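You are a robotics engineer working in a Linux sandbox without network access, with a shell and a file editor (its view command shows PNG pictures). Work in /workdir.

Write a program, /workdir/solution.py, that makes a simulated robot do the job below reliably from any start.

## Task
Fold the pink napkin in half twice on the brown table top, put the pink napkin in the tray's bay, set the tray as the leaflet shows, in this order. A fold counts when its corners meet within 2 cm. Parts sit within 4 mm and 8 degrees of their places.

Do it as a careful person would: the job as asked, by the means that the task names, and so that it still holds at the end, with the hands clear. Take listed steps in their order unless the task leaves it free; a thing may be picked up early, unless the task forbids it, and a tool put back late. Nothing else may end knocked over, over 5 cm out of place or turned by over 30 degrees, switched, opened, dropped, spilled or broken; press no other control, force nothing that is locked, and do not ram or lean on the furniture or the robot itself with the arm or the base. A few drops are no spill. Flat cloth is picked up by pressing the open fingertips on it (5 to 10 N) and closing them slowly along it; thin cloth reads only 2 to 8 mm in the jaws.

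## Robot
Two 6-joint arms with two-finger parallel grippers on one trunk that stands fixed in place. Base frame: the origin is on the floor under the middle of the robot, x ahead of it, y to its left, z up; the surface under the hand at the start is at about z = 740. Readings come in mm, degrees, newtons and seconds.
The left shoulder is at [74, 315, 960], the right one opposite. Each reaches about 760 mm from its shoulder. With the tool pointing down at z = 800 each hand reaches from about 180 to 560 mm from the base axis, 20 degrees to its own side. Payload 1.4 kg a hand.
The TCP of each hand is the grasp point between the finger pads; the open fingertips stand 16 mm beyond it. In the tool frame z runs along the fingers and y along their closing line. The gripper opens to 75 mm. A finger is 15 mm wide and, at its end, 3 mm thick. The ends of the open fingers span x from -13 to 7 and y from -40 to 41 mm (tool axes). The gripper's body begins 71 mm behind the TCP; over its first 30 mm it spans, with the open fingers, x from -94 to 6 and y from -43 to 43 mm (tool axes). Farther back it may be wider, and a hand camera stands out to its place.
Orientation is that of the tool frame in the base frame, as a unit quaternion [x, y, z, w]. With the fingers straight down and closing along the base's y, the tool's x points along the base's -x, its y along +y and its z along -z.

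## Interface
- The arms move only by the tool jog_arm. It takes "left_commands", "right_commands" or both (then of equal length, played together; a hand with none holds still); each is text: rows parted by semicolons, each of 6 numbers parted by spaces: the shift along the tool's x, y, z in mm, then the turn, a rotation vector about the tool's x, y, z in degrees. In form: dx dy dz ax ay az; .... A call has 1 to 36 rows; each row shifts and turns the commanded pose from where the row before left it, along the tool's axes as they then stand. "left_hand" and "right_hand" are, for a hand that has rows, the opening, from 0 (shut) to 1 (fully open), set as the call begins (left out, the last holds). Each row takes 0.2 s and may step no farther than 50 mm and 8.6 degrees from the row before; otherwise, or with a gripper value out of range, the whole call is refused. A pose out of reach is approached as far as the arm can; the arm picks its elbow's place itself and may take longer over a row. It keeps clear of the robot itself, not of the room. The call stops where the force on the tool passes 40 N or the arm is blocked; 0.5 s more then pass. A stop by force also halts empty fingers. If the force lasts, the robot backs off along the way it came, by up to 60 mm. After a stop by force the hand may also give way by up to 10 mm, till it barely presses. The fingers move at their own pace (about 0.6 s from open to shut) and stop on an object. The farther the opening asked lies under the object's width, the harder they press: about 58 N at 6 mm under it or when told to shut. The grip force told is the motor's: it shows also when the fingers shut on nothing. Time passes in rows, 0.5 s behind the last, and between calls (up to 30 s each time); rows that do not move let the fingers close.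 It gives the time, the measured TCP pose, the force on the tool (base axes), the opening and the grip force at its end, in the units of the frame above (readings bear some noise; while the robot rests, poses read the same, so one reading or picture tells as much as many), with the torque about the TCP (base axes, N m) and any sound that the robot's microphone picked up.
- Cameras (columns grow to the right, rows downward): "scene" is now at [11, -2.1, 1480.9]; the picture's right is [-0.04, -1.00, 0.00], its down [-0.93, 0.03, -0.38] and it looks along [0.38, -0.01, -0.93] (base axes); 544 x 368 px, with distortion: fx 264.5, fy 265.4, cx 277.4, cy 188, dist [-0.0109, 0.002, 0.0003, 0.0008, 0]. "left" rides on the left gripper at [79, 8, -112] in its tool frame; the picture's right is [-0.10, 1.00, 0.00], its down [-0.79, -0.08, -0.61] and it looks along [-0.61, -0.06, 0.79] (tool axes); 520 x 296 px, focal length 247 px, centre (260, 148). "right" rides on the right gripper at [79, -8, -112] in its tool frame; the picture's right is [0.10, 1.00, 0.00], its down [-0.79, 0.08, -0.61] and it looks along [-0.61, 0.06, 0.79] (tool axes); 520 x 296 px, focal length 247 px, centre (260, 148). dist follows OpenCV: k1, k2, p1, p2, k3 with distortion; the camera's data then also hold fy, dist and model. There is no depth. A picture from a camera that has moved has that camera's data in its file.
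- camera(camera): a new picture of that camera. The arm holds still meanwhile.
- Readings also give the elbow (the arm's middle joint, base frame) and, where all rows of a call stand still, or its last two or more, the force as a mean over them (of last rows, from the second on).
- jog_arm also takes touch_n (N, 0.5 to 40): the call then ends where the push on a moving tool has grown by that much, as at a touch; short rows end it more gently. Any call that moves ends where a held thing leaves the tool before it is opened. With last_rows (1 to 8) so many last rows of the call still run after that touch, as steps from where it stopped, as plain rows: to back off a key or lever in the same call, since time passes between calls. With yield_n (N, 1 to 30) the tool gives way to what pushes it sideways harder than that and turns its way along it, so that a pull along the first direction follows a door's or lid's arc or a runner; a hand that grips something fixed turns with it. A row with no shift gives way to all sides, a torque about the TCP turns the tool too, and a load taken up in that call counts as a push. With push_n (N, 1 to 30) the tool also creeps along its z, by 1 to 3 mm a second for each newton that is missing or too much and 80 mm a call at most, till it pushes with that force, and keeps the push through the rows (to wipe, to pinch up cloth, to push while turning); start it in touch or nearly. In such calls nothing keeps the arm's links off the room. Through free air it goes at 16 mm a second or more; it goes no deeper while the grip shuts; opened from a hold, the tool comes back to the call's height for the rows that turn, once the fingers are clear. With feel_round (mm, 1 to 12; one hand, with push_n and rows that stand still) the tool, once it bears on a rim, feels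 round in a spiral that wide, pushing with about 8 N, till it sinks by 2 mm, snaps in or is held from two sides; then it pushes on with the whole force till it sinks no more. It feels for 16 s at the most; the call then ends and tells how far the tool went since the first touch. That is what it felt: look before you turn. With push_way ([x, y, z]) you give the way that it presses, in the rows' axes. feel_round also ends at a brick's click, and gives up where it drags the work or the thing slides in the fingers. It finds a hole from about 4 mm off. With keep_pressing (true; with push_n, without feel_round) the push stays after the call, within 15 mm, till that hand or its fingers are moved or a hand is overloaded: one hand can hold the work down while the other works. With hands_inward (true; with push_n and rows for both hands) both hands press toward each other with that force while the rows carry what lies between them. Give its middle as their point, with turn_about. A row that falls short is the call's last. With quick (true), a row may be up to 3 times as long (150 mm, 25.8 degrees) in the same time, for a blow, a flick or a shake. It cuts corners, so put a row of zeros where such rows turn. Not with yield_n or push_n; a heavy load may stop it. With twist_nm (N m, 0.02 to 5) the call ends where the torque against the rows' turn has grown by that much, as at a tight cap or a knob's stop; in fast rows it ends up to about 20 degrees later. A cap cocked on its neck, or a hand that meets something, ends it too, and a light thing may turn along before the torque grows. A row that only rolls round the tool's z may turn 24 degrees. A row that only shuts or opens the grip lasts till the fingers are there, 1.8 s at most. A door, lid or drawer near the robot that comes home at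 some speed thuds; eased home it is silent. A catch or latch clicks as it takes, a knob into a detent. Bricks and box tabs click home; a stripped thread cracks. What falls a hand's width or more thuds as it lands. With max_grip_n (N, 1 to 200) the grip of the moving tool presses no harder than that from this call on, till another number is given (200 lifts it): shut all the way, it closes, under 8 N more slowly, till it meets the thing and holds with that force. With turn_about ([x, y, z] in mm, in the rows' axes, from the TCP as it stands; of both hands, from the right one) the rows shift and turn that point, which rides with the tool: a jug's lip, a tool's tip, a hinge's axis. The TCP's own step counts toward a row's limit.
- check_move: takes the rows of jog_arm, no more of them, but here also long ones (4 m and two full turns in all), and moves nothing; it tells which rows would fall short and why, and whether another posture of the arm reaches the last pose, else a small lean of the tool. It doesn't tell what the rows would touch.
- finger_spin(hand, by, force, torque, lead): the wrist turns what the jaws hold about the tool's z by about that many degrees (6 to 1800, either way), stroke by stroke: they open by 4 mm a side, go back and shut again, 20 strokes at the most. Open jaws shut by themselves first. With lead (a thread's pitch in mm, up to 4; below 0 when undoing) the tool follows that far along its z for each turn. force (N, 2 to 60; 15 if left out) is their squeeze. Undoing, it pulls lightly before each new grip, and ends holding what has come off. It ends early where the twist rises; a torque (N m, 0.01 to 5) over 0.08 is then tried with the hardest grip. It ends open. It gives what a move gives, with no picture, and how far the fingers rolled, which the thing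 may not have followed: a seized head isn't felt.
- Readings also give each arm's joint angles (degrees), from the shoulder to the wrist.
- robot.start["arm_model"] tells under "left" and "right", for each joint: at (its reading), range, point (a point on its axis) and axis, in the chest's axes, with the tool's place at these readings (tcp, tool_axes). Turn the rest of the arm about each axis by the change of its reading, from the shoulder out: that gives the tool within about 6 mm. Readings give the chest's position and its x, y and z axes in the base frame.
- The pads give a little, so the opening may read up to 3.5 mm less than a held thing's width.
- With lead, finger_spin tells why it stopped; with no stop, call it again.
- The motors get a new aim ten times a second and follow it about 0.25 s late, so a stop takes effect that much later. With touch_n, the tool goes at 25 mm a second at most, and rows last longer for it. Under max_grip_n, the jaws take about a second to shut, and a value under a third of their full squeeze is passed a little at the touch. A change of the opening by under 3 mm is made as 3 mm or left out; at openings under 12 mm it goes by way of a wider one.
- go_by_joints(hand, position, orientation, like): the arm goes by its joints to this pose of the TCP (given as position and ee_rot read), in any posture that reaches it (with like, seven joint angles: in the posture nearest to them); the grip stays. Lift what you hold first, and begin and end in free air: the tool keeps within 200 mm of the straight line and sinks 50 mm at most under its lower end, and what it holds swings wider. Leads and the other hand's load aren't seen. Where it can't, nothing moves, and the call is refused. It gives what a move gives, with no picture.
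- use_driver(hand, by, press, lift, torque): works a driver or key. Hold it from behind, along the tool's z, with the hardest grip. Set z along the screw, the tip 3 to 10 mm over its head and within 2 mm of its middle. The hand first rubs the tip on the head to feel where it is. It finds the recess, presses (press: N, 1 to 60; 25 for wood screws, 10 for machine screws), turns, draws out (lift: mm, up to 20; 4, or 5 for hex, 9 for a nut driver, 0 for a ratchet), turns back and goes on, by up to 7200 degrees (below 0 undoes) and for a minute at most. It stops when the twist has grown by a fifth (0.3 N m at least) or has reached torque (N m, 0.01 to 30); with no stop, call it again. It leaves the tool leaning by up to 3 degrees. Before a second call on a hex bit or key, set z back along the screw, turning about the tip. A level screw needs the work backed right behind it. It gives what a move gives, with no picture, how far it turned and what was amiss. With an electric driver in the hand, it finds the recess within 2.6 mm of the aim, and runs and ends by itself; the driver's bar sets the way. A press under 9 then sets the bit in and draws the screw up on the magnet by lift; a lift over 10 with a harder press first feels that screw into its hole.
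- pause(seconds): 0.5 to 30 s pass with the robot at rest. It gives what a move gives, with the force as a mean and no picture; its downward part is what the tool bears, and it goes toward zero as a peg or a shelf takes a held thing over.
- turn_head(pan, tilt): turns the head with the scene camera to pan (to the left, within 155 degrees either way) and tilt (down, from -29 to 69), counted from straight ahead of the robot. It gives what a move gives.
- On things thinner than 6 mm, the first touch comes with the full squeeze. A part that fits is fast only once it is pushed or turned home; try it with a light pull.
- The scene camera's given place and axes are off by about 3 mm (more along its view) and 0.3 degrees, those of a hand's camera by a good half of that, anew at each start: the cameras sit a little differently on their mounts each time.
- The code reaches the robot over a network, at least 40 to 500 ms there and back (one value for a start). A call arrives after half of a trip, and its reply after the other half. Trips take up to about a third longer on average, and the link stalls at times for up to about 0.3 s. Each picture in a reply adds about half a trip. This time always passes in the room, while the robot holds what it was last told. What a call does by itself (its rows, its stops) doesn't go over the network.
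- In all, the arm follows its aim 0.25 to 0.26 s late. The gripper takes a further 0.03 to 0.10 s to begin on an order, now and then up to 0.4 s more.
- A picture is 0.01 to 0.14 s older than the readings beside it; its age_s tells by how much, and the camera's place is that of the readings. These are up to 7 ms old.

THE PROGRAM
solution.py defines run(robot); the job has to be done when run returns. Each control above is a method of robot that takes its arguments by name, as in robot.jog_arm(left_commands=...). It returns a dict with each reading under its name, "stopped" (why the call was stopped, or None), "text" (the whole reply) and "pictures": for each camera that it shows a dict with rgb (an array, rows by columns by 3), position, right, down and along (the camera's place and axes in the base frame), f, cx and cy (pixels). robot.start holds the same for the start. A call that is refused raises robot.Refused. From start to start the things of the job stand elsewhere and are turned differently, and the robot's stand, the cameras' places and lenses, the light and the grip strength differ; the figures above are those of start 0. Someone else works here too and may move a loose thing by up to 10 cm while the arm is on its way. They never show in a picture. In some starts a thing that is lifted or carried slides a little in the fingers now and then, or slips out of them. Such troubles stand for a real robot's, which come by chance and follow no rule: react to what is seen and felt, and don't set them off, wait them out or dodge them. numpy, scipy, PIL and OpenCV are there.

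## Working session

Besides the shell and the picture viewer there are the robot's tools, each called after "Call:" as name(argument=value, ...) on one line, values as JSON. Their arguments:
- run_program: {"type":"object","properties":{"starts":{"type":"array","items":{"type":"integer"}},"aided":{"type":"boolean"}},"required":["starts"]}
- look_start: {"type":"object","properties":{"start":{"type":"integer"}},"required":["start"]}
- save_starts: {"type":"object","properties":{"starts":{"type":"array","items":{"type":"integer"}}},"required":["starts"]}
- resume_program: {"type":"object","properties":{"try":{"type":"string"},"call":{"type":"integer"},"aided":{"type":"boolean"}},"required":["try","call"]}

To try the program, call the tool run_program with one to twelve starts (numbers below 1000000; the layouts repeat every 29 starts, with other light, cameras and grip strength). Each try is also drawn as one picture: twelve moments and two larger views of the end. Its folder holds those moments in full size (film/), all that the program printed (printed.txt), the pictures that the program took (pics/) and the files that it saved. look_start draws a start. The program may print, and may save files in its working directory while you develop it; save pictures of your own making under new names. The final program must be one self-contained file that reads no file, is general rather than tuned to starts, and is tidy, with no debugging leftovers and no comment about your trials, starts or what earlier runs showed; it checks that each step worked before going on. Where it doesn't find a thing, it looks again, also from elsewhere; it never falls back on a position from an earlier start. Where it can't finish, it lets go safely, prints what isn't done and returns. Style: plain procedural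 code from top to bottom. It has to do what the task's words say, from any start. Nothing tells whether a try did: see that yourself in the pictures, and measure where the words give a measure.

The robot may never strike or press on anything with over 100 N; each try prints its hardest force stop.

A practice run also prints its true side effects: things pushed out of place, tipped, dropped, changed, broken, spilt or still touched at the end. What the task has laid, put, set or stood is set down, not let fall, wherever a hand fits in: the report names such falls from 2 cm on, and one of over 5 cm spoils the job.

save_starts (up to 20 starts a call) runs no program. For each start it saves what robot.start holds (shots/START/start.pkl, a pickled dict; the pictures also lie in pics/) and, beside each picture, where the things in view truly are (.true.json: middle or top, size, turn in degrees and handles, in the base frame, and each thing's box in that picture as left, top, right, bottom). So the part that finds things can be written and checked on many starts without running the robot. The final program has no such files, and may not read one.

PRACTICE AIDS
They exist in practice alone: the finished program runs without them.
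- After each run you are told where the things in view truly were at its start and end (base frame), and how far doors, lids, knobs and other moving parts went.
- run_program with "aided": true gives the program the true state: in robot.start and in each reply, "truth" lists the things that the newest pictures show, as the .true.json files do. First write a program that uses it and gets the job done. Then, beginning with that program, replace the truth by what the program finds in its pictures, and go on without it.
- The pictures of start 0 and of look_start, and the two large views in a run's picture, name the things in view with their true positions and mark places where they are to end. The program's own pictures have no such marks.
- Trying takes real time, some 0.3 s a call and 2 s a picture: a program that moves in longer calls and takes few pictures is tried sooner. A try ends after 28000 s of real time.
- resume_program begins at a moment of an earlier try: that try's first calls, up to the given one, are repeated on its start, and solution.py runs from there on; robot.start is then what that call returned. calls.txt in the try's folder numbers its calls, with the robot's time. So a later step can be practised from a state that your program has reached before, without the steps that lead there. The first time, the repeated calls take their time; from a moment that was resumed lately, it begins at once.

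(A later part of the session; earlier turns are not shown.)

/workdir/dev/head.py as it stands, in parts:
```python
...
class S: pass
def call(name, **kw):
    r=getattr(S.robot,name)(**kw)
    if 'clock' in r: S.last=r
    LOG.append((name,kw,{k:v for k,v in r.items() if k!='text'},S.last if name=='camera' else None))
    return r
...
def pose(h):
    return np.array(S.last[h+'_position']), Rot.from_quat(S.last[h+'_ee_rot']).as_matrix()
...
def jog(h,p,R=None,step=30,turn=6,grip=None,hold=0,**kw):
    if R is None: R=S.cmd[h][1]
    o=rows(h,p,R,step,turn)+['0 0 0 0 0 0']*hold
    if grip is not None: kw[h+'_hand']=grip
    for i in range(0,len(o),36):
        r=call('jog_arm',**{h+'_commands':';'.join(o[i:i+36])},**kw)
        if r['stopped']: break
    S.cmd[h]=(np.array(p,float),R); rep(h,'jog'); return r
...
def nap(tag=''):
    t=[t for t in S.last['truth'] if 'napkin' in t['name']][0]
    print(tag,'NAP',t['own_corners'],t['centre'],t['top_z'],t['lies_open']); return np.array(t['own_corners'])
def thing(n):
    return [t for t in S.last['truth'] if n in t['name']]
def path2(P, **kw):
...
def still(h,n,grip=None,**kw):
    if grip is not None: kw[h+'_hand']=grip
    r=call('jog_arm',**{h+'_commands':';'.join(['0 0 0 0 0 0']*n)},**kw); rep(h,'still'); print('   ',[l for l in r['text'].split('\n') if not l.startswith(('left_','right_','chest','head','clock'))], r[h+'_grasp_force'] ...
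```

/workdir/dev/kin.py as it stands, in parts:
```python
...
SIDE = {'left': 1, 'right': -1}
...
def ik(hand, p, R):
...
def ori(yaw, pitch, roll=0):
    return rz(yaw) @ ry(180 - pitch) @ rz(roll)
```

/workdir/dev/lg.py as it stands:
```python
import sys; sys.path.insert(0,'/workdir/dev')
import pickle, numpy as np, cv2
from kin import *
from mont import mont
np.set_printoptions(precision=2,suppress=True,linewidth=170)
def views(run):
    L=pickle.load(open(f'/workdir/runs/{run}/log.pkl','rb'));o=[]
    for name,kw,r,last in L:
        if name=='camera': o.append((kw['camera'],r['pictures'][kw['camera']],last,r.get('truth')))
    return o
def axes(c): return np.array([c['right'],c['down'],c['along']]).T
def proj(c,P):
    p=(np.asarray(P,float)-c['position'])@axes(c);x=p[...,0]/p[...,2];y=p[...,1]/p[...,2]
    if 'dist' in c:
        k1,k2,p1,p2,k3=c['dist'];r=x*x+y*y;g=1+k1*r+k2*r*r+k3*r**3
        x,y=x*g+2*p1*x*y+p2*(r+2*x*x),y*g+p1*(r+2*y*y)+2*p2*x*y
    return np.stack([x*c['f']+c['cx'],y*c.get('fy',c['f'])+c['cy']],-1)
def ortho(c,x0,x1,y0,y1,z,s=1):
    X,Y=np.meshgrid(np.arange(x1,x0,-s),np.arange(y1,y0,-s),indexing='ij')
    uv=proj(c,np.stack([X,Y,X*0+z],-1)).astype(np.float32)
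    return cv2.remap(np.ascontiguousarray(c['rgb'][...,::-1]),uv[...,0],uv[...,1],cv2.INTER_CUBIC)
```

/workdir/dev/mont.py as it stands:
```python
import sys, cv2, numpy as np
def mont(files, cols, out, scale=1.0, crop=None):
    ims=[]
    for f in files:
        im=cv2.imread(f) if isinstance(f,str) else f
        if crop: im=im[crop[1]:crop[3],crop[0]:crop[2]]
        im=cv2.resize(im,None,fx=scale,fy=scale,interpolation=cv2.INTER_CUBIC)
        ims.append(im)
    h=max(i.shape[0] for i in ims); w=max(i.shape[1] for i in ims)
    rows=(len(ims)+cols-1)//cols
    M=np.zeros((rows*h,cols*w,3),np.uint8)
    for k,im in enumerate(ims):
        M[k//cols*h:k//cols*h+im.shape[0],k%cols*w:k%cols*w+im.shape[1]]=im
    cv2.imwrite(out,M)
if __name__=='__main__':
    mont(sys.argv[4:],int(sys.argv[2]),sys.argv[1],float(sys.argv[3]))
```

View /workdir/dev/m.png

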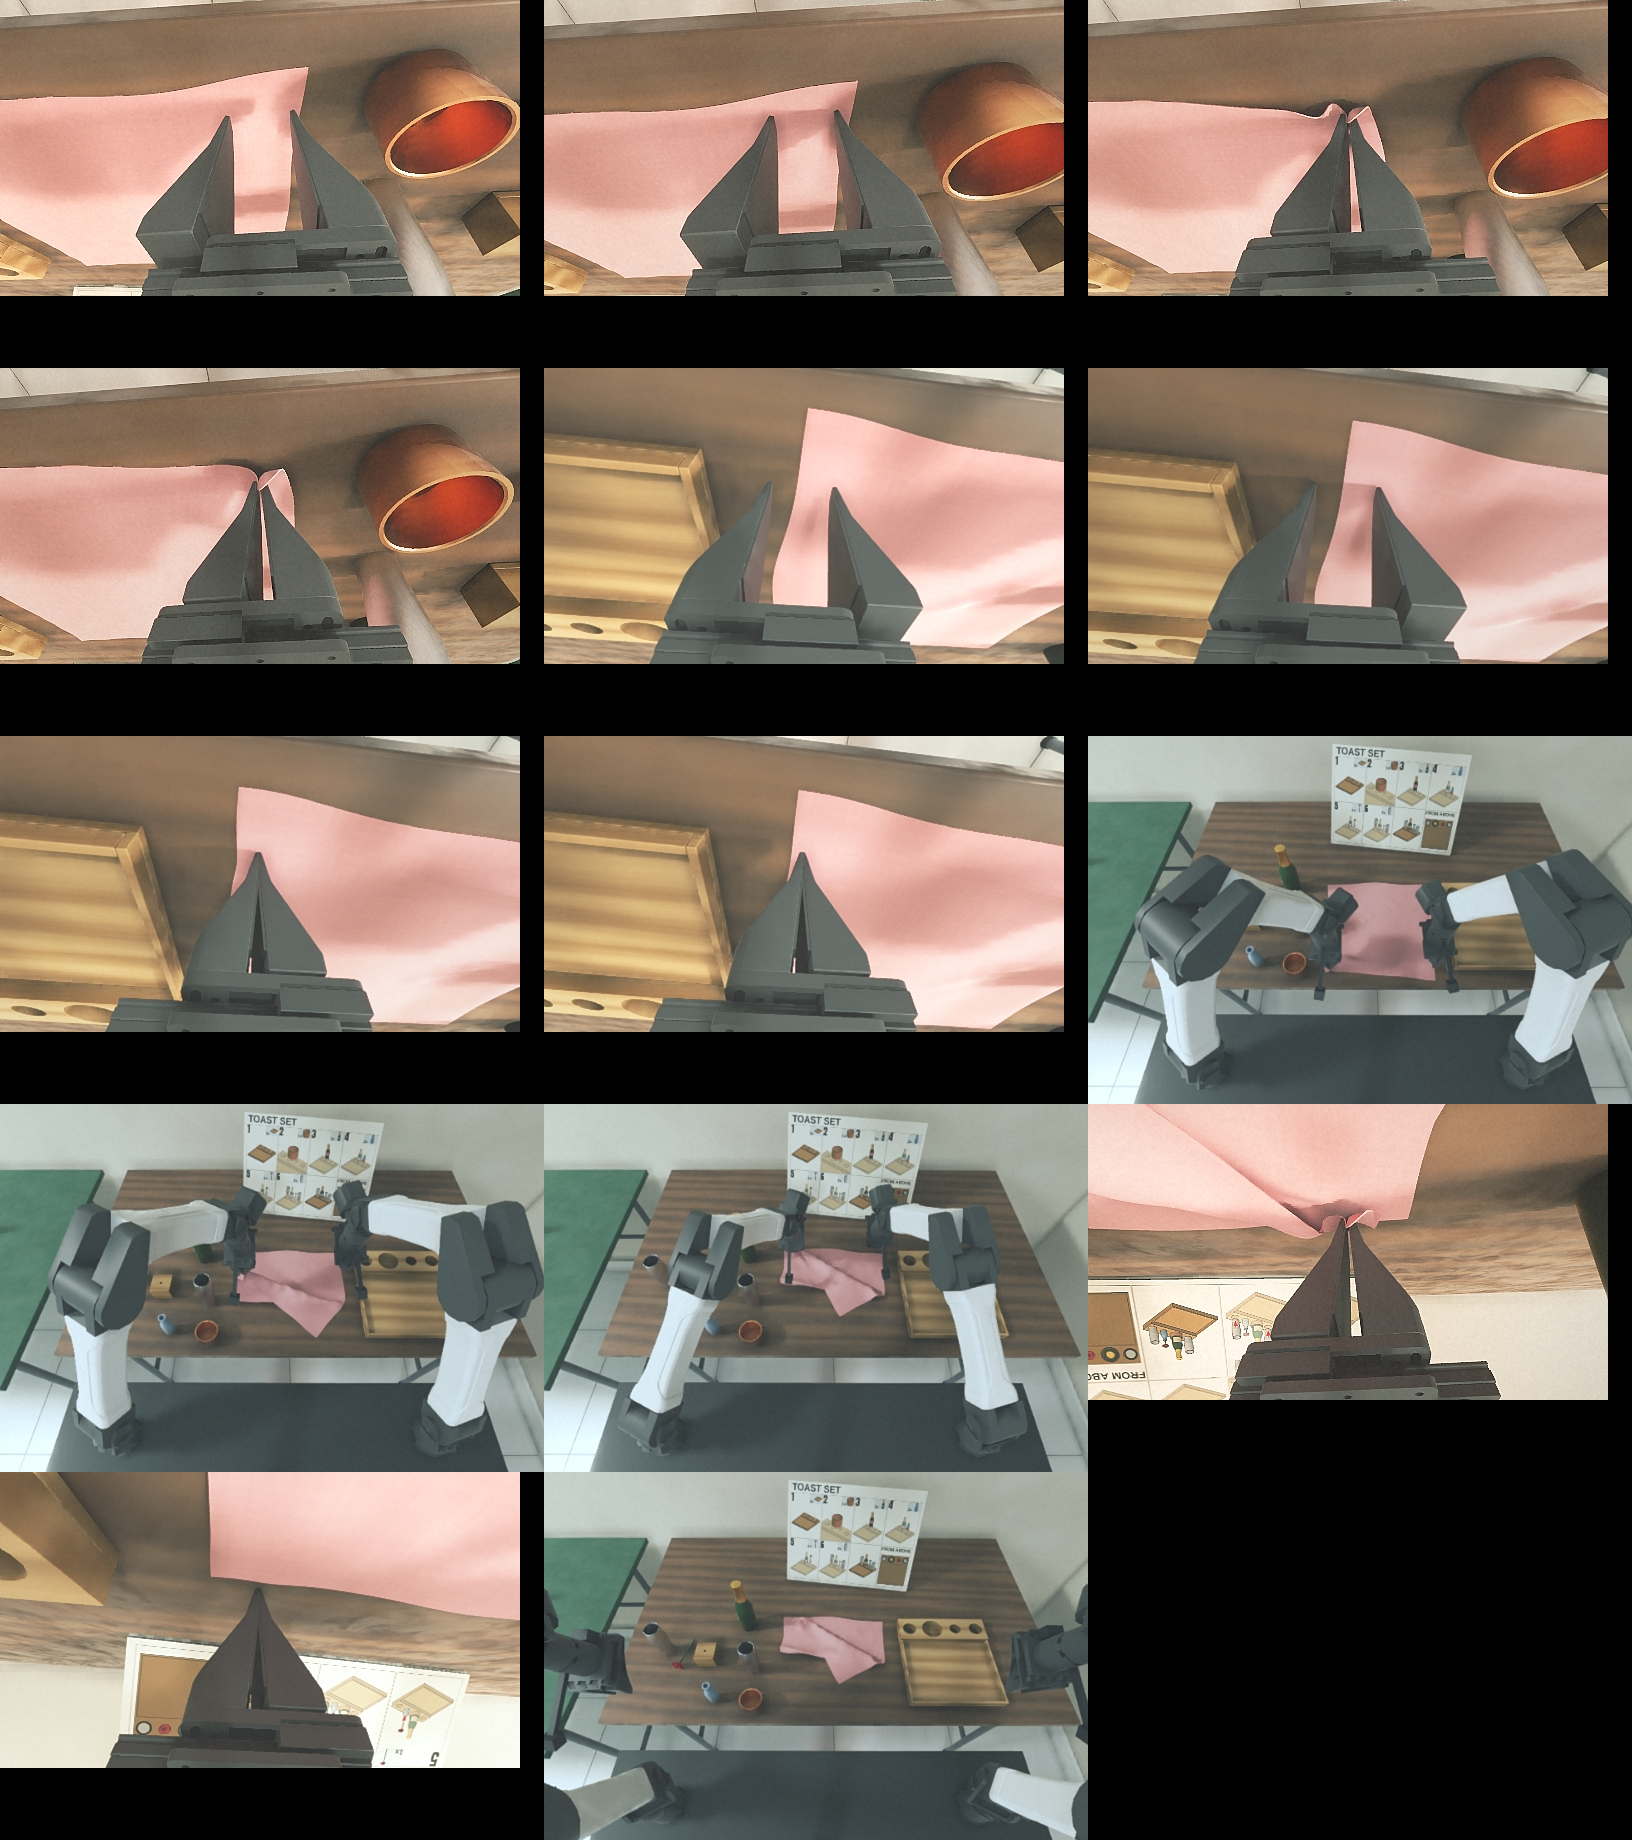

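```bash
cd /workdir/dev; cat > t.py <<'E'
from lg import *
L=pickle.load(open('../runs/004_start0/log.pkl','rb'))
cmd={};prev={}
for name,kw,r,_ in L:
    if name=='go_by_joints':
        h=kw['hand'];cmd[h]=[np.array(kw['position']),Rot.from_quat(kw['orientation']).as_matrix()]
    elif name=='jog_arm':
        h='left' if 'left_commands' in kw else 'right'
        for row in kw[h+'_commands'].split(';'):
            x=np.array(row.split(),float);cmd[h][0]=cmd[h][0]+cmd[h][1]@x[:3];cmd[h][1]=cmd[h][1]@Rot.from_rotvec(np.radians(x[3:])).as_matrix()
    else: continue
    qc=ik(h,*cmd[h]);q=ik(h,np.array(r[h+'_position']),Rot.from_quat(r[h+'_ee_rot']).as_matrix());q=np.delete(r[h+'_joint angles'],2)
    print(h[0],'dq',np.round(qc-prev.get(h,qc),1),'err',q-qc);prev[h]=qc
E
python3 t.py | sed 's/  */ /g'
```

```text
r dq [0. 0. 0. 0. 0. 0.] err [ 0.02 0.51 -0.41 0.49 0.28 0.18]
l dq [0. 0. 0. 0. 0. 0.] err [ 0.22 0.49 -0.76 0.6 0.87 -0.13]
r dq [ 45.6 45.8 -26.8 -2.3 11.2 43.9] err [-0.05 -0.85 0.98 -1.03 -0.5 -0.35]
r dq [0. 0. 0. 0. 0. 0.] err [ 0.05 -0.85 0.98 -1.03 -0.6 -0.35]
r dq [0. 0. 0. 0. 0. 0.] err [ 0.05 -0.85 0.98 -1.03 -0.6 -0.35]
r dq [-0.3 -0.1 0.1 -0. 0. -0.3] err [ 0.24 -0.76 0.85 -0.99 -0.6 -0.16]
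r dq [-0.3 -0.1 0.1 -0. 0. -0.3] err [ 0.32 -0.68 0.73 -0.95 -0.6 0.12]
r dq [-0.3 -0.1 0.1 -0. 0. -0.3] err [ 0.41 -0.6 0.61 -0.91 -0.6 0.41]
r dq [-0.3 -0.1 0.1 -0. 0. -0.3] err [ 0.4 -0.63 0.49 -0.87 -0.6 0.5 ]
r dq [ 0. -0.1 -0.3 0.4 0. 0. ] err [ 0.3 -0.43 0.72 -0.99 -0.6 0.5 ]
r dq [ 0. -0.1 -0.3 0.4 0. 0. ] err [ 0.3 -0.34 1.05 -1.01 -0.6 0.5 ]
r dq [ 0. -0.1 -0.3 0.4 0. 0. ] err [ 0.4 -0.35 0.78 -0.93 -0.6 0.5 ]
r dq [ 0. -0.1 -0.3 0.4 0. 0. ] err [ 0.3 -0.27 0.92 -0.85 -0.6 0.4 ]
r dq [ 0. 0.1 0.3 -0.4 0. 0. ] err [ 0.2 -0.35 0.58 -0.53 -0.6 0.4 ]
r dq [ 0. 0.1 0.3 -0.4 0. 0. ] err [ 0.2 -0.44 0.25 -0.21 -0.6 0.4 ]
r dq [ 0. 0.1 0.3 -0.4 0. 0. ] err [ 0.2 -0.43 -0.08 0.21 -0.6 0.4 ]
r dq [ 0. 0.1 0.3 -0.4 0. 0. ] err [ 0.2 -0.53 -0.01 0.33 -0.6 0.4 ]
r dq [ 0.1 10.3 -11.6 1.3 0. 0.1] err [ 0.17 -1.79 1.88 -1.19 -0.6 0.27]
r dq [ -0.8 12.6 -10.4 -2.2 0. -0.8] err [ 0.32 -1.6 1.9 -0.4 -0.6 0.42]
r dq [-4.4 -6.5 11.7 -5.2 0. 55.6] err [ 0.43 1.12 -0.44 0.42 -0.1 -0.28]
r dq [ 9.6 3. -5.4 2.4 0. -110.4] err [-0.25 1.11 -0.18 0.37 -0.1 0.44]
r dq [ -4.2 -11.1 18.5 -22.2 2.6 55.4] err [ 0.26 1.3 -0.54 0.72 -0.52 -0.4 ]
r dq [ 2.1 -15.8 28.1 -27. 3.5 0.9] err [-0.07 0.97 -0.29 0.35 -0.4 -0.17]
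r dq [ 4.2 -9.6 29.1 -33.9 5.5 1.2] err [-0.28 0.73 -0.72 1.19 -0.48 -0.22]
r dq [ -6. 27.5 -72.1 103.2 -14.3 -1.7] err [ 0.22 -1.04 1.24 -1.07 0.3 0.47]
r dq [ 7.3 -39.1 52.8 -28.4 2.7 7.6] err [-0.48 0.61 -0.43 0.71 -0.5 -0.68]
r dq [ 3.4 37.3 -45.9 -1.4 -0.7 -21.5] err [-0.37 -0.9 0.75 -0.78 0.37 0.57]
r dq [-25.8 -5.8 9.2 -3.5 1.6 9.1] err [ 0.3 0.76 -0.2 0.39 -0.44 -0.43]
r dq [-18.1 -37.3 17.7 15.6 -6.7 -27.3] err [ 0.35 0.72 -0.41 -0.53 0.51 0.35]
l dq [ -0. 0.4 13.3 -13.8 -0. -0. ] err [-0.08 -0.45 -0.17 0.55 0.37 -0.33]
l dq [ 40. 23.3 -23.6 19.4 6.3 18.9] err [-0.05 -0.63 0.83 -0.9 -0.6 -0.35]
l dq [ 0. 0.8 3.6 -4.4 0. 0. ] err [-0.15 -0.63 -0.49 0.22 -0.6 -0.45]
l dq [-0. -0.8 -3.6 4.4 -0. -0. ] err [-0.05 0.17 0.73 -0.5 -0.6 -0.25]
l dq [28.2 -8.9 10.2 -1.4 0. -1.8] err [-0.04 0.23 -0.01 0.18 -0.6 -0.04]
l dq [ 0. 6.9 14. -20.9 0. 0. ] err [ 0.16 -1.02 -0.56 0.97 -0.6 0.06]
l dq [ -0. -6.9 -14. 20.9 -0. -0. ] err [-0.04 0.53 0.49 -0.12 -0.6 -0.04]
l dq [-34.8 9.5 -11.1 1.5 -0. 0.2] err [ 0.08 -0.39 0.15 -0.06 0. -0.42]
l dq [ 0. 6.1 13.6 -19.7 -0. 0. ] err [-0.02 -0.57 -0.56 0.63 0. -0.52]
l dq [ -0. -6.1 -13.6 19.7 0. -0. ] err [ 0.18 1.01 0.45 -0.56 0. -0.22]
l dq [ -1.7 28.7 -42.7 14. 0. -1.7] err [ 0.28 -0.82 0.87 -0.65 0. 0.28]
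l dq [ 0. 1.2 16.2 -17.4 -0. 0. ] err [ 0.08 -0.6 -0.57 0.47 0. 0.08]
l dq [ -0. -1.2 -16.2 17.4 0. -0. ] err [ 0.18 0.88 -0.23 0.15 0. 0.18]
l dq [ 22.6 -13.1 21.1 -8. 0. 2.6] err [ 0.01 1.06 -0.4 0.24 -0.2 -0.29]
l dq [ 0. 0.4 4. -4.4 0. 0. ] err [ 0.11 0.58 -0.49 0.41 -0.2 -0.19]
l dq [-0. -0.4 -4. 4.4 -0. -0. ] err [ 0.01 0.56 1.3 -0.76 -0.2 -0.19]
l dq [ -5.9 -8. 14. -35.9 -0.2 -0.9] err [ 0.34 0.79 -0.46 0.67 0.47 0.19]
l dq [-0. -0.5 -3.9 4.4 -0. -0. ] err [ 0.44 0.96 0.96 -0.52 0.47 0.19]
l dq [ 0. 0.5 3.9 -4.4 0. 0. ] err [ 0.34 0.39 -0.36 0.77 0.47 0.19]
l dq [-10.3 15.6 -23.6 8. -0.1 -0.2] err [ 0.01 -0.96 0.94 -0.48 0.31 0.13]
l dq [ 0. 0.8 7.8 -8.6 0. 0. ] err [ 0.01 -0.68 -0.74 1.02 0.21 0.13]
```

```bash
cd /workdir/dev; cat >> lg.py <<'E'
import json
def shot(s):
    d=pickle.load(open(f'/workdir/shots/{s}/start.pkl','rb'));th={}
    for c in ['scene','left','right']:
        for t in json.load(open(f'/workdir/shots/{s}/pics/000_{c}.true.json'))['things']:
            th[(t['name'],tuple(t.get('centre',t.get('top'))))]=t
    return d,list(th.values())
def get(th,n): return [t for t in th if t['name'].endswith(n)]
E
cat > t.py <<'E'
from lg import *
def samp(c,P):
    uv=proj(c,P).round().astype(int);H,W=c['rgb'].shape[:2]
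    ok=(uv[:,0]>=0)&(uv[:,0]<W)&(uv[:,1]>=0)&(uv[:,1]<H)
    return c['rgb'][uv[ok,1],uv[ok,0]].astype(float)
def ch(x):
    x=np.median(x,0)+1;return np.array([np.log(x[0]/x[1]),np.log(x[2]/x[1]),np.log(x.mean())])
rng=np.random.default_rng(0);out={}
for s in range(40):
    d,th=shot(s);c=d['pictures']['scene']
    n=np.array(get(th,'napkin')[0]['centre']);tr=np.array(get(th,'tray')[0]['centre'])
    U=lambda lo,hi:rng.uniform(lo,hi,(300,3))
    tab=ch(samp(c,tr*[1,1,0]+U([-150,500,740],[400,900,740])))
    o={'table':tab,'nap':ch(samp(c,n+U([-140,40,0],[140,140,0])))-tab,'tray':ch(samp(c,tr+U([-120,-110,-6],[-40,0,-6])))-tab}
    for nm,dz,r in (('bottle',-5,8),('vase',-10,5),('sleeve',22,15),('block',22,15),('flute',59,8)):
        o[nm]=ch(samp(c,np.array(get(th,nm)[0]['centre'])+U([-r,-r,dz],[r,r,dz])))-tab
    o['foil']=ch(samp(c,np.array(get(th,'bottle')[0]['centre'])+U([-5,-5,70],[5,5,90])))-tab
    o['flutebody']=ch(samp(c,np.array(get(th,'flute')[0]['centre'])+U([-5,-5,-30],[5,5,0])))-tab
    for k,v in o.items(): out.setdefault(k,[]).append(v)
for k,v in out.items(): print(k,*np.percentile(v,[3,15,50,85,97],axis=0))
ims=[]
for s in range(12,36):
    d,th=shot(s);c=d['pictures']['scene'];tr=np.array(get(th,'tray')[0]['centre'])
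    uv=proj(c,[tr[0]+60,tr[1]+640,790]).astype(int)
    im=cv2.copyMakeBorder(c['rgb'][...,::-1],80,80,80,80,0)[uv[1]+15:uv[1]+145,uv[0]+15:uv[0]+145]
    ims.append(im)
mont(ims,6,'m.png',2)
E
python3 t.py
```

```text
table [ 0.07 -0.23  4.38] [ 0.15 -0.21  4.44] [ 0.17 -0.18  4.6 ] [ 0.21 -0.16  4.68] [ 0.24 -0.12  4.74]
nap [0.05 0.09 0.39] [0.12 0.12 0.45] [0.15 0.14 0.51] [0.2  0.15 0.61] [0.24 0.16 0.72]
tray [ 0.02 -0.2   0.01] [ 0.04 -0.17  0.05] [ 0.07 -0.15  0.18] [ 0.09 -0.13  0.25] [ 0.12 -0.12  0.34]
bottle [-0.46 -0.1  -0.45] [-0.43 -0.07 -0.42] [-0.36 -0.01 -0.38] [-0.33  0.02 -0.25] [-0.28  0.04 -0.2 ]
vase [-0.35  0.12 -0.32] [-0.33  0.19 -0.02] [-0.29  0.23  0.19] [-0.26  0.25  0.35] [-0.19  0.26  0.46]
sleeve [ 0.18 -0.09 -0.37] [ 0.22 -0.05 -0.31] [ 0.32 -0.03 -0.25] [ 0.39 -0.   -0.2 ] [ 0.47  0.02 -0.13]
block [-0.11 -0.19 -0.08] [ 0.04 -0.19  0.28] [ 0.06 -0.16  0.34] [ 0.09 -0.15  0.39] [0.1  0.03 0.45]
flute [-0.26  0.11 -0.64] [-0.24  0.15 -0.59] [-0.2   0.17 -0.52] [-0.17  0.19 -0.48] [-0.14  0.2  -0.37]
foil [-0.09 -0.43 -0.23] [ 0.07 -0.41 -0.12] [ 0.09 -0.34  0.25] [ 0.16 -0.26  0.37] [0.24 0.01 0.42]
flutebody [-0.13  0.01 -0.23] [-0.11  0.04 -0.18] [-0.04  0.07 -0.06] [0.01 0.09 0.06] [0.04 0.11 0.29]
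```

View /workdir/dev/m.png

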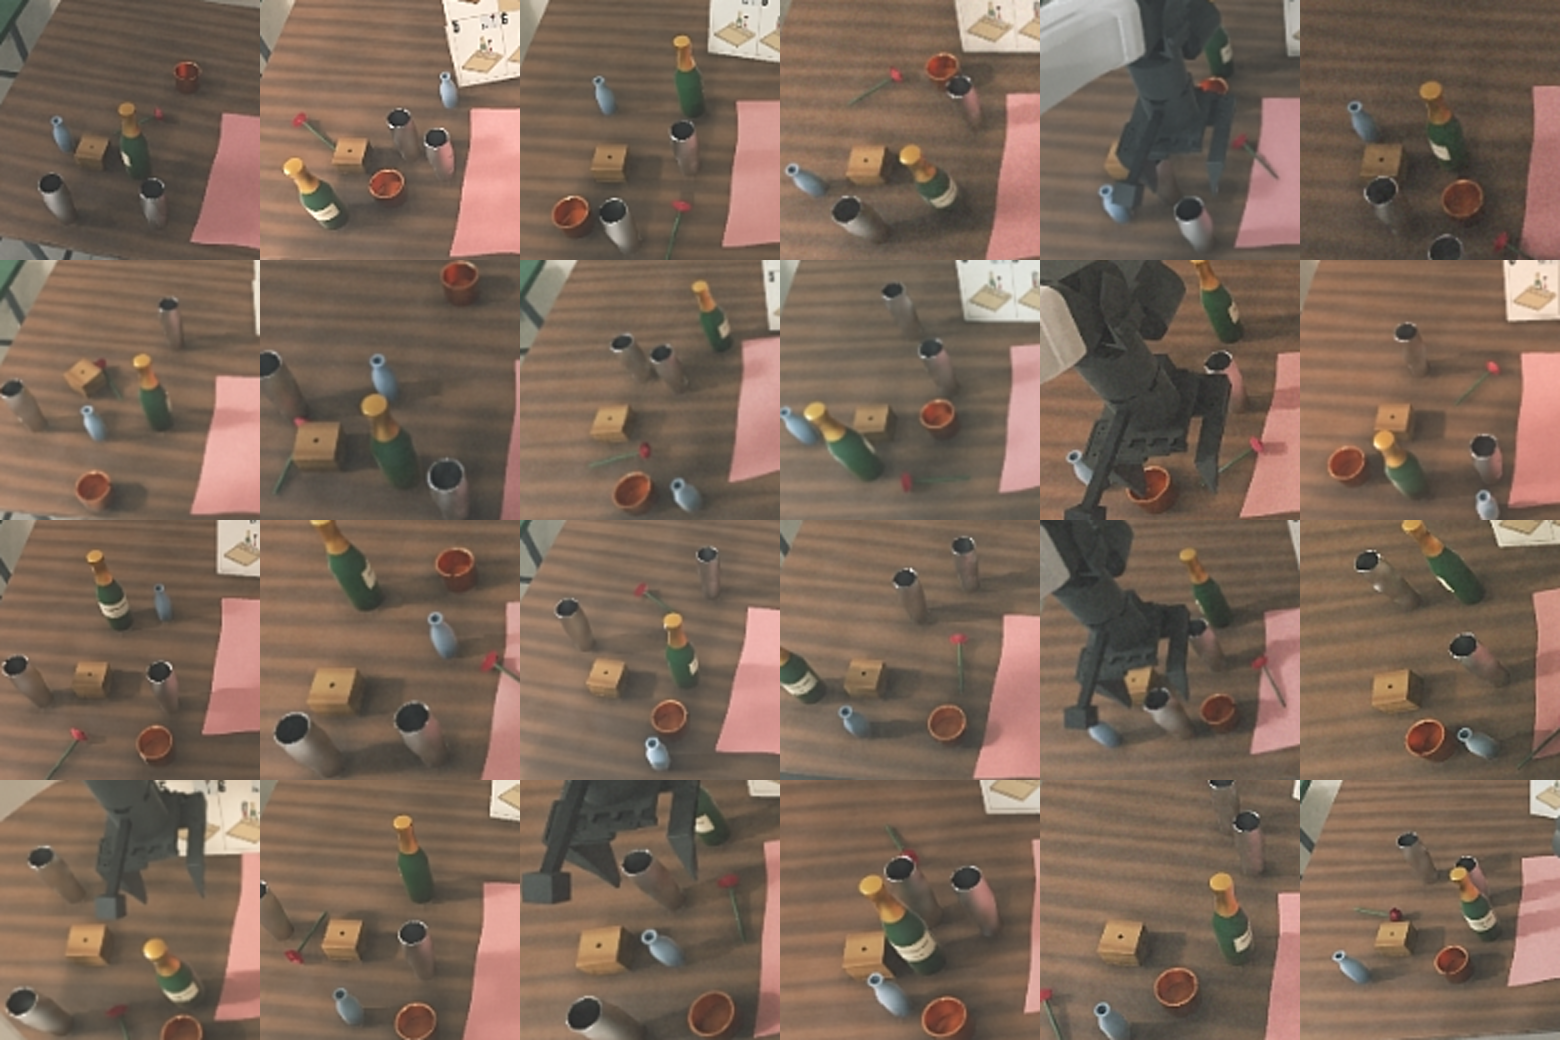

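```bash
cd /workdir; cat >> dev/head.py <<'E'
def axes(c): return np.array([c['right'],c['down'],c['along']]).T
def proj(c,P):
    p=(np.asarray(P,float)-c['position'])@axes(c);x=p[...,0]/p[...,2];y=p[...,1]/p[...,2]
    if 'dist' in c:
        k1,k2,p1,p2,k3=c['dist'];r=x*x+y*y;g=1+k1*r+k2*r*r+k3*r**3
        x,y=x*g+2*p1*x*y+p2*(r+2*x*x),y*g+p1*(r+2*y*y)+2*p2*x*y
    return np.stack([x*c['f']+c['cx'],y*c.get('fy',c['f'])+c['cy']],-1)
def back(c,uv,z):
    uv=np.asarray(uv,float);d=np.stack([(uv[...,0]-c['cx'])/c['f'],(uv[...,1]-c['cy'])/c.get('fy',c['f']),uv[...,0]*0+1],-1)@axes(c).T
    return c['position']+d*((z-c['position'][2])/d[...,2])[...,None]
def pic(h): return call('camera',camera=h)['pictures'][h]
def pinkmask(c):
    L=np.log(cv2.GaussianBlur(c['rgb'].astype(np.float32),(0,0),.8)+4)
    p=L[...,0]+L[...,2]-2*L[...,1]
    return (p>0.11)&(L[...,2]-L[...,1]>-0.1)&(L[...,0]-L[...,1]>0.1)
def corner(c,guess,d,z=741):
    m=cv2.morphologyEx(pinkmask(c).astype(np.uint8),cv2.MORPH_OPEN,np.ones((3,3)))
    cs=max(cv2.findContours(m,cv2.RETR_EXTERNAL,cv2.CHAIN_APPROX_NONE)[0],key=len)[:,0]
    P=back(c,cs,z)[:,:2];ok=np.linalg.norm(P-guess[:2],axis=1)<70
    P=P[ok];k=P[(P@d).argmax()];return k,P
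def settle(h,p,R=None,tol=1.5,n=5):
    p=np.array(p,float)
    for k in range(n):
        e=p-pose(h)[0]
        if np.linalg.norm(e)<tol: break
        jog(h,S.cmd[h][0]+e)
QUIET=[0]
_rep=rep
def rep(h,tag):
    if not QUIET[0] or S.last['stopped']: _rep(h,tag)
E
cat > dev/e3.py <<'E'
def pinch(h,guess,w,ix,iy,mode):
    s=SIDE[h];R=ori(0,0)
    jog(h,[guess[0]+15,guess[1]-s*20,max(800,S.cmd[h][0][2])],R,grip=w/75)
    jog(h,[guess[0]+15,guess[1]-s*20,770]);c=pic(h)
    k,P=corner(c,guess,np.array([-1,s]))
    y=k[1]-s*(iy+w/2+1.5)
    Q=P[(abs(P[:,1]-y)<w/2+2)&(P[:,0]<k[0]+20)];x=Q[:,0].max()+ix-3
    settle(h,[x,y,765]);print('corner',k,'truth',guess,'at',pose(h)[0])
    if mode=='push':
        still(h,5,push_n=7);still(h,10,grip=0,push_n=7)
        print(call('check_move',**{h+'_commands':'0 0 0 0 0 0;-900 0 0 0 0 0'})['text'])
        S.cmd[h]=(np.array([*S.cmd[h][0][:2],pose(h)[0][2]-12]),R)
    else:
        jog(h,[*S.cmd[h][0][:2],745],step=5,hold=2);_rep(h,'press')
        still(h,5,grip=0,**({'max_grip_n':7} if mode=='soft' else {}))
        if mode=='soft': still(h,2,grip=0,max_grip_n=200)
    _rep(h,'closed');at=pose(h)[0]
    jog(h,[*S.cmd[h][0][:2],775],step=10);_rep(h,'lifted');pic(h);nap()
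    return at-[*k,0],at
def body(robot):
    QUIET[0]=1
    key=tuple(int(x) for x in thing('sleeve')[0]['centre'][:2])
    w,ix,iy,mode={(312,185):(24,5,4,'push'),(239,268):(24,5,4,'pos'),(201,209):(16,5,4,'push')}[key]
    call('turn_head',pan=0,tilt=60)
    off={};at={}
    for h in ('right','left'):
        C=nap(); near=C[np.argsort(C[:,0])[:2]]; near=near[np.argsort(-near[:,1]*SIDE[h])]
        off[h],at[h]=pinch(h,near[0],w,ix,iy,mode)
        if h=='right': jog(h,S.cmd[h][0]+[0,10,0])
    C=nap();far=C[np.argsort(C[:,0])[2:]];far=far[np.argsort(-far[:,1])]
    P={}
    for h,f in zip(('left','right'),far):
        a=S.cmd[h][0];b=np.array([f[0]-off[h][0]-5,f[1]+off[h][1],764]);P[h]=[]
        for t in np.linspace(10,180,24):
            u=(1-np.cos(np.radians(t)))/2;P[h].append((a+(b-a)*u+[0,0,115*np.sin(np.radians(t))],ori(0,(20 if f[0]>570 else 5)*u)))
    path2(P);nap('held')
    for h in P: _rep(h,'end');pic(h)
    for h in P: still(h,3,grip=0.4)
    for h in P: jog(h,S.cmd[h][0]+[-20,0,60],step=15);pic(h)
    nap('released')
E
cat dev/kin.py dev/head.py dev/e3.py > solution.py
```

```text
(no output)
```

Call:
run_program(starts=[2,3,1], aided=true)

```text
start 2: the program ran to its end; ended at 40 s after 34 calls; force stops 0; side effects: none; picture: runs/006_start2/film.png
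truly, at the start (base frame, mm): pink napkin middle [458.0, -47.0, 740.0], its own corners [[290.0, 119.0, 741.0], [295.0, -205.0, 741.0], [618.0, -205.0, 742.0], [613.0, 117.0, 741.0]], 100% lying open; brown table top top [640.0, -50.0, 740.0], turned -90.0 degrees; tray's bay top [415.0, -375.0, 748.0], turned -90.0 degrees; toasting flute middle [422.0, 195.0, 799.0], turned 22.0 degrees; copper bottle sleeve middle [312.0, 185.0, 762.0], turned -170.0 degrees; slim vase middle [331.0, 293.0, 782.0], turned 145.0 degrees; toasting flute middle [482.0, 460.0, 799.0], turned -135.0 degrees; small sparkling wine bottle middle [583.0, 229.0, 832.0], turned 134.0 degrees; silk rose middle [473.0, 407.0, 749.0], turned -99.0 degrees; rose block middle [460.0, 335.0, 761.0], turned -90.0 degrees; oak toast tray middle [450.0, -375.0, 754.0], turned -90.0 degrees
truly, at the end (base frame, mm): pink napkin middle [452.0, -50.0, 740.0], its own corners [[280.0, 110.0, 741.0], [292.0, -211.0, 741.0], [615.0, -205.0, 742.0], [603.0, 118.0, 741.0]], 100% lying open; brown table top top [640.0, -50.0, 740.0], turned -90.0 degrees; toasting flute middle [422.0, 195.0, 799.0], turned 22.0 degrees; copper bottle sleeve middle [312.0, 185.0, 762.0], turned -170.0 degrees; slim vase middle [331.0, 293.0, 782.0], turned 145.0 degrees; toasting flute middle [482.0, 460.0, 799.0], turned -135.0 degrees; small sparkling wine bottle middle [583.0, 229.0, 832.0], turned 134.0 degrees; oak toast tray middle [450.0, -375.0, 754.0], turned -90.0 degrees; leaflet middle [853.0, -99.0, 873.0], turned -98.0 degrees
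, 741.0]] [458.0, -47.0, 740.0] 742.0 1.0
corner [ 296.5 -197.8] truth [ 295. -205.  741.] at [ 300.5 -180.1  765.5]
    ["right joints allow a turn about the tool's z of: [100.0, -150.0]"] 0.0
    ["right joints allow a turn about the tool's z of: [100.0, -150.0]"] 45.6
right hand would fall short: row 2 (row 2: the arm can't take that pose from this posture; short by 660.0 mm and 0.0 degrees; no clear posture reaches the last pose from here)
closed right t 12.4 p [ 300.4 -179.1  755.3] err [-0.6  1.2 12. ] rot [0.5 0.1 0.2] F [-0.5, -0.7, 6.1] w 0.0 None []
lifted right t 13.9 p [ 296.8 -180.7  771. ] err [-4.2 -0.4 -4. ] rot [-0.   1.1  0.2] F [0.1, -0.6, -0.9] w 0.0 None []
 NAP [[279.0, 105.0, 741.0], [297.0, -217.0, 741.0], [619.0, -206.0, 742.0], [603.0, 116.0, 741.0]] [454.0, -54.0, 740.0] 742.0 1.0
 NAP [[279.0, 105.0, 741.0], [297.0, -217.0, 741.0], [619.0, -206.0, 742.0], [603.0, 116.0, 741.0]] [454.0, -54.0, 740.0] 742.0 1.0
corner [277.8 101.3] truth [279. 105. 741.] at [282.6  83.3 763.8]
    ["left joints allow a turn about the tool's z of: [160.0, -80.0]"] 0.1
    ["left joints allow a turn about the tool's z of: [160.0, -80.0]"] 46.6
left hand would fall short: row 2 (row 2: the arm can't take that pose from this posture; short by 676.0 mm and 0.0 degrees; no clear posture reaches the last pose from here)
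closed left t 26.9 p [282.4  82.8 756.7] err [-1.5  0.1 12. ] rot [-0.5  0.6 -0.3] F [-0.4, 2.8, 7.4] w 0.0 None []
lifted left t 28.4 p [278.5  85.4 768.8] err [-5.4  2.7 -6.2] rot [ 0.3  1.4 -0.3] F [-0.5, 0.9, -0.5] w 0.0 None []
 NAP [[280.0, 110.0, 741.0], [292.0, -211.0, 741.0], [615.0, -205.0, 742.0], [603.0, 118.0, 741.0]] [452.0, -50.0, 740.0] 742.0 1.0
 NAP [[280.0, 110.0, 741.0], [292.0, -211.0, 741.0], [615.0, -205.0, 742.0], [603.0, 118.0, 741.0]] [452.0, -50.0, 740.0] 742.0 1.0
held NAP [[280.0, 110.0, 741.0], [292.0, -211.0, 741.0], [615.0, -205.0, 742.0], [602.0, 118.0, 741.0]] [452.0, -50.0, 740.0] 742.0 1.0
end left t 33.8 p [590.2  97.1 760.5] err [-3.2 -2.4 -3.5] rot [-0.2  0.7  0.1] F [3.2, -0.7, 2.0] w 0.0 None []
end right t 33.8 p [ 608.9 -182.   777.9] err [ 2.8  4.3 13.9] rot [ 0.9 -0.9 -0.2] F [-0.2, 0.1, 0.9] w 0.0 None []
    ["left joints allow a turn about the tool's z of: [140.0, -100.0]"] 0.1
    ["right joints allow a turn about the tool's z of: [110.0, -130.0]"] 0.0
released NAP [[280.0, 110.0, 741.0], [292.0, -211.0, 741.0], [615.0, -205.0, 742.0], [603.0, 118.0, 741.0]] [452.0, -50.0, 740.0] 742.0 1.0

start 3: the program crashed; ended at 4 s after 4 calls; force stops 0; side effects: none; picture: runs/006_start3/film.png
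truly, at the start (base frame, mm): pink napkin middle [375.0, 54.0, 740.0], its own corners [[210.0, 224.0, 741.0], [208.0, -100.0, 741.0], [531.0, -109.0, 742.0], [534.0, 215.0, 741.0]], 100% lying open; brown table top top [540.0, 50.0, 740.0], turned -90.0 degrees; tray's bay top [315.0, -275.0, 748.0], turned -90.0 degrees; toasting flute middle [235.0, 391.0, 799.0], turned 139.0 degrees; copper bottle sleeve middle [239.0, 268.0, 762.0], turned 101.0 degrees; slim vase middle [344.0, 343.0, 782.0], turned -167.0 degrees; toasting flute middle [444.0, 355.0, 799.0], turned -42.0 degrees; small sparkling wine bottle middle [562.0, 297.0, 832.0], turned -130.0 degrees; silk rose middle [412.0, 253.0, 749.0], turned 100.0 degrees; rose block middle [360.0, 435.0, 761.0], turned -90.0 degrees; oak toast tray middle [350.0, -275.0, 754.0], turned -90.0 degrees; leaflet middle [696.0, 17.0, 873.0], turned -99.0 degrees
truly, at the end (base frame, mm): pink napkin middle [375.0, 54.0, 740.0], its own corners [[210.0, 224.0, 741.0], [208.0, -100.0, 741.0], [531.0, -109.0, 742.0], [534.0, 215.0, 741.0]], 100% lying open; brown table top top [540.0, 50.0, 740.0], turned -90.0 degrees; tray's bay top [315.0, -275.0, 748.0], turned -90.0 degrees; toasting flute middle [235.0, 391.0, 799.0], turned 139.0 degrees; copper bottle sleeve middle [239.0, 268.0, 762.0], turned 101.0 degrees; slim vase middle [344.0, 343.0, 782.0], turned -167.0 degrees; toasting flute middle [444.0, 355.0, 799.0], turned -42.0 degrees; small sparkling wine bottle middle [562.0, 297.0, 832.0], turned -130.0 degrees; silk rose middle [412.0, 253.0, 749.0], turned 100.0 degrees; oak toast tray middle [350.0, -275.0, 754.0], turned -90.0 degrees; rose block middle [360.0, 435.0, 761.0], turned -90.0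 degrees
 NAP [[210.0, 224.0, 741.0], [208.0, -100.0, 741.0], [531.0, -109.0, 742.0], [534.0, 215.0, 741.0]] [375.0, 54.0, 740.0] 742.0 1.0
Traceback (most recent call last):
  File "solution.py", line 87, in run
    try: body(robot)
         ~~~~^^^^^^^
  File "solution.py", line 163, in body
    off[h],at[h]=pinch(h,near[0],w,ix,iy,mode)
                 ~~~~~^^^^^^^^^^^^^^^^^^^^^^^^
  File "solution.py", line 140, in pinch
    k,P=corner(c,guess,np.array([-1,s]))
        ~~~~~~^^^^^^^^^^^^^^^^^^^^^^^^^^
  File "solution.py", line 125, in corner
    P=P[ok];k=P[(P@d).argmax()];return k,P
                ~~~~~~~~~~~~^^
ValueError: attempt to get argmax of an empty sequence

start 1: the program ran to its end; ended at 40 s after 33 calls; force stops 0; side effects: none; picture: runs/006_start1/film.png
truly, at the start (base frame, mm): pink napkin middle [391.0, -7.0, 740.0], its own corners [[236.0, 171.0, 741.0], [216.0, -152.0, 741.0], [538.0, -177.0, 742.0], [556.0, 145.0, 746.0]], 100% lying open; brown table top top [540.0, 0.0, 740.0], turned -90.0 degrees; tray's bay top [315.0, -325.0, 748.0], turned -90.0 degrees; toasting flute middle [230.0, 414.0, 799.0], turned 43.0 degrees; copper bottle sleeve middle [201.0, 209.0, 762.0], turned -179.0 degrees; slim vase middle [594.0, 345.0, 782.0], turned -37.0 degrees; toasting flute middle [472.0, 445.0, 799.0], turned 22.0 degrees; small sparkling wine bottle middle [278.0, 215.0, 832.0], turned -94.0 degrees; silk rose middle [205.0, 303.0, 749.0], turned 112.0 degrees; rose block middle [360.0, 385.0, 761.0], turned -90.0 degrees; oak toast tray middle [350.0, -325.0, 754.0], turned -90.0 degrees; leaflet middle [654.0, 77.0, 873.0], turned -88.0 degrees
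truly, at the end (base frame, mm): pink napkin middle [390.0, -9.0, 740.0], its own corners [[231.0, 166.0, 741.0], [219.0, -155.0, 741.0], [539.0, -178.0, 742.0], [554.0, 145.0, 741.0]], 100% lying open; brown table top top [540.0, 0.0, 740.0], turned -90.0 degrees; tray's bay top [315.0, -325.0, 748.0], turned -90.0 degrees; toasting flute middle [230.0, 414.0, 799.0], turned 43.0 degrees; copper bottle sleeve middle [201.0, 209.0, 762.0], turned -179.0 degrees; slim vase middle [594.0, 345.0, 782.0], turned -37.0 degrees; small sparkling wine bottle middle [278.0, 215.0, 832.0], turned -94.0 degrees; silk rose middle [205.0, 303.0, 749.0], turned 112.0 degrees; leaflet middle [654.0, 77.0, 873.0], turned -88.0 degrees; oak toast tray middle [350.0, -325.0, 754.0], turned -90.0 degrees; rose block middle [360.0, 385.0, 761.0], turned -90.0 degrees
w a turn about the tool's z of: [80.0, -90.0]"] 0.1
    ["right hand out of reach, approached as far as the arm can: row 1 (row 1: the arm would meet the robot's body; short by 0.0 mm and 0.0 degrees)", "right joints allow a turn about the tool's z of: [0.0, -90.0]"] 45.3
right hand would fall short: row 2 (row 2: the arm can't take that pose from this posture; short by 595.0 mm and 0.0 degrees; no clear posture reaches the last pose from here)
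closed right t 14.8 p [ 218.6 -134.1  758. ] err [ 0.4 -0.6 12. ] rot [-0.3  0.  -0. ] F [-2.0, -1.1, 5.7] w 0.0 None []
lifted right t 16.1 p [ 216.6 -136.6  777.7] err [-1.6 -3.1  2.7] rot [-0.7  0.5 -0. ] F [-0.4, -0.5, -0.5] w 0.0 None []
 NAP [[232.0, 166.0, 741.0], [219.0, -155.0, 741.0], [539.0, -178.0, 742.0], [554.0, 145.0, 741.0]] [390.0, -9.0, 740.0] 742.0 1.0
 NAP [[232.0, 166.0, 741.0], [219.0, -155.0, 741.0], [539.0, -178.0, 742.0], [554.0, 145.0, 741.0]] [390.0, -9.0, 740.0] 742.0 1.0
corner [236.4 171.2] truth [232. 166. 741.] at [259.1 157.1 765.8]
    ["left joints allow a turn about the tool's z of: [130.0, -90.0]"] 0.1
    ["left joints allow a turn about the tool's z of: [130.0, -90.0]"] 42.4
left hand would fall short: row 2 (row 2: the arm can't take that pose from this posture; short by 623.0 mm and 0.0 degrees; no clear posture reaches the last pose from here)
closed left t 26.5 p [260.8 156.2 755.2] err [ 4.  -6.8 12. ] rot [-1.1 -0.8  0.1] F [-0.8, -0.6, 8.8] w 0.0 None []
lifted left t 27.9 p [253.7 160.6 774.1] err [-3.1 -2.4 -0.9] rot [-0.3  0.3  0.1] F [0.3, -1.3, -0.8] w 0.0 None []
 NAP [[231.0, 166.0, 741.0], [219.0, -155.0, 741.0], [539.0, -178.0, 742.0], [554.0, 145.0, 741.0]] [390.0, -9.0, 740.0] 742.0 1.0
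 NAP [[231.0, 166.0, 741.0], [219.0, -155.0, 741.0], [539.0, -178.0, 742.0], [554.0, 145.0, 741.0]] [390.0, -9.0, 740.0] 742.0 1.0
held NAP [[231.0, 166.0, 741.0], [219.0, -155.0, 741.0], [539.0, -178.0, 742.0], [554.0, 145.0, 741.0]] [390.0, -9.0, 740.0] 742.0 1.0
end left t 33.5 p [523.4 126.9 775.9] err [-1.2 -3.1 11.9] rot [-0.5 -0.2  0.1] F [-0.7, 0.5, 0.2] w 0.0 None []
end right t 33.5 p [ 525.8 -158.8  777.8] err [-2.7  2.8 13.8] rot [ 0.2  0.2 -0.3] F [-2.8, 0.1, 0.8] w 0.0 None []
    ["left joints allow a turn about the tool's z of: [140.0, -100.0]"] 0.0
    ["right joints allow a turn about the tool's z of: [100.0, -130.0]"] 0.2
released NAP [[231.0, 166.0, 741.0], [219.0, -155.0, 741.0], [539.0, -178.0, 742.0], [554.0, 145.0, 741.0]] [390.0, -9.0, 740.0] 742.0 1.0
```

```bash
cd /workdir; stat -c '%y %n' runs/006*/film.png runs/006*/pics/000_scene.png;  python3 dev/mont.py dev/m.png 4 0.75 $(ls runs/006_start2/pics/*.png | tail -n +4 | head -4) $(ls runs/006_start1/pics/*.png | tail -n +4|head -4) $(ls runs/006_start3/pics/*.png | tail -n +4)
```

```text
1970-01-01 00:00:00.000000000 +0000 runs/006_start1/film.png
1970-01-01 00:00:00.000000000 +0000 runs/006_start2/film.png
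1970-01-01 00:00:00.000000000 +0000 runs/006_start3/film.png
1970-01-01 00:00:00.000000000 +0000 runs/006_start1/pics/000_scene.png
1970-01-01 00:00:00.000000000 +0000 runs/006_start2/pics/000_scene.png
1970-01-01 00:00:00.000000000 +0000 runs/006_start3/pics/000_scene.png
```

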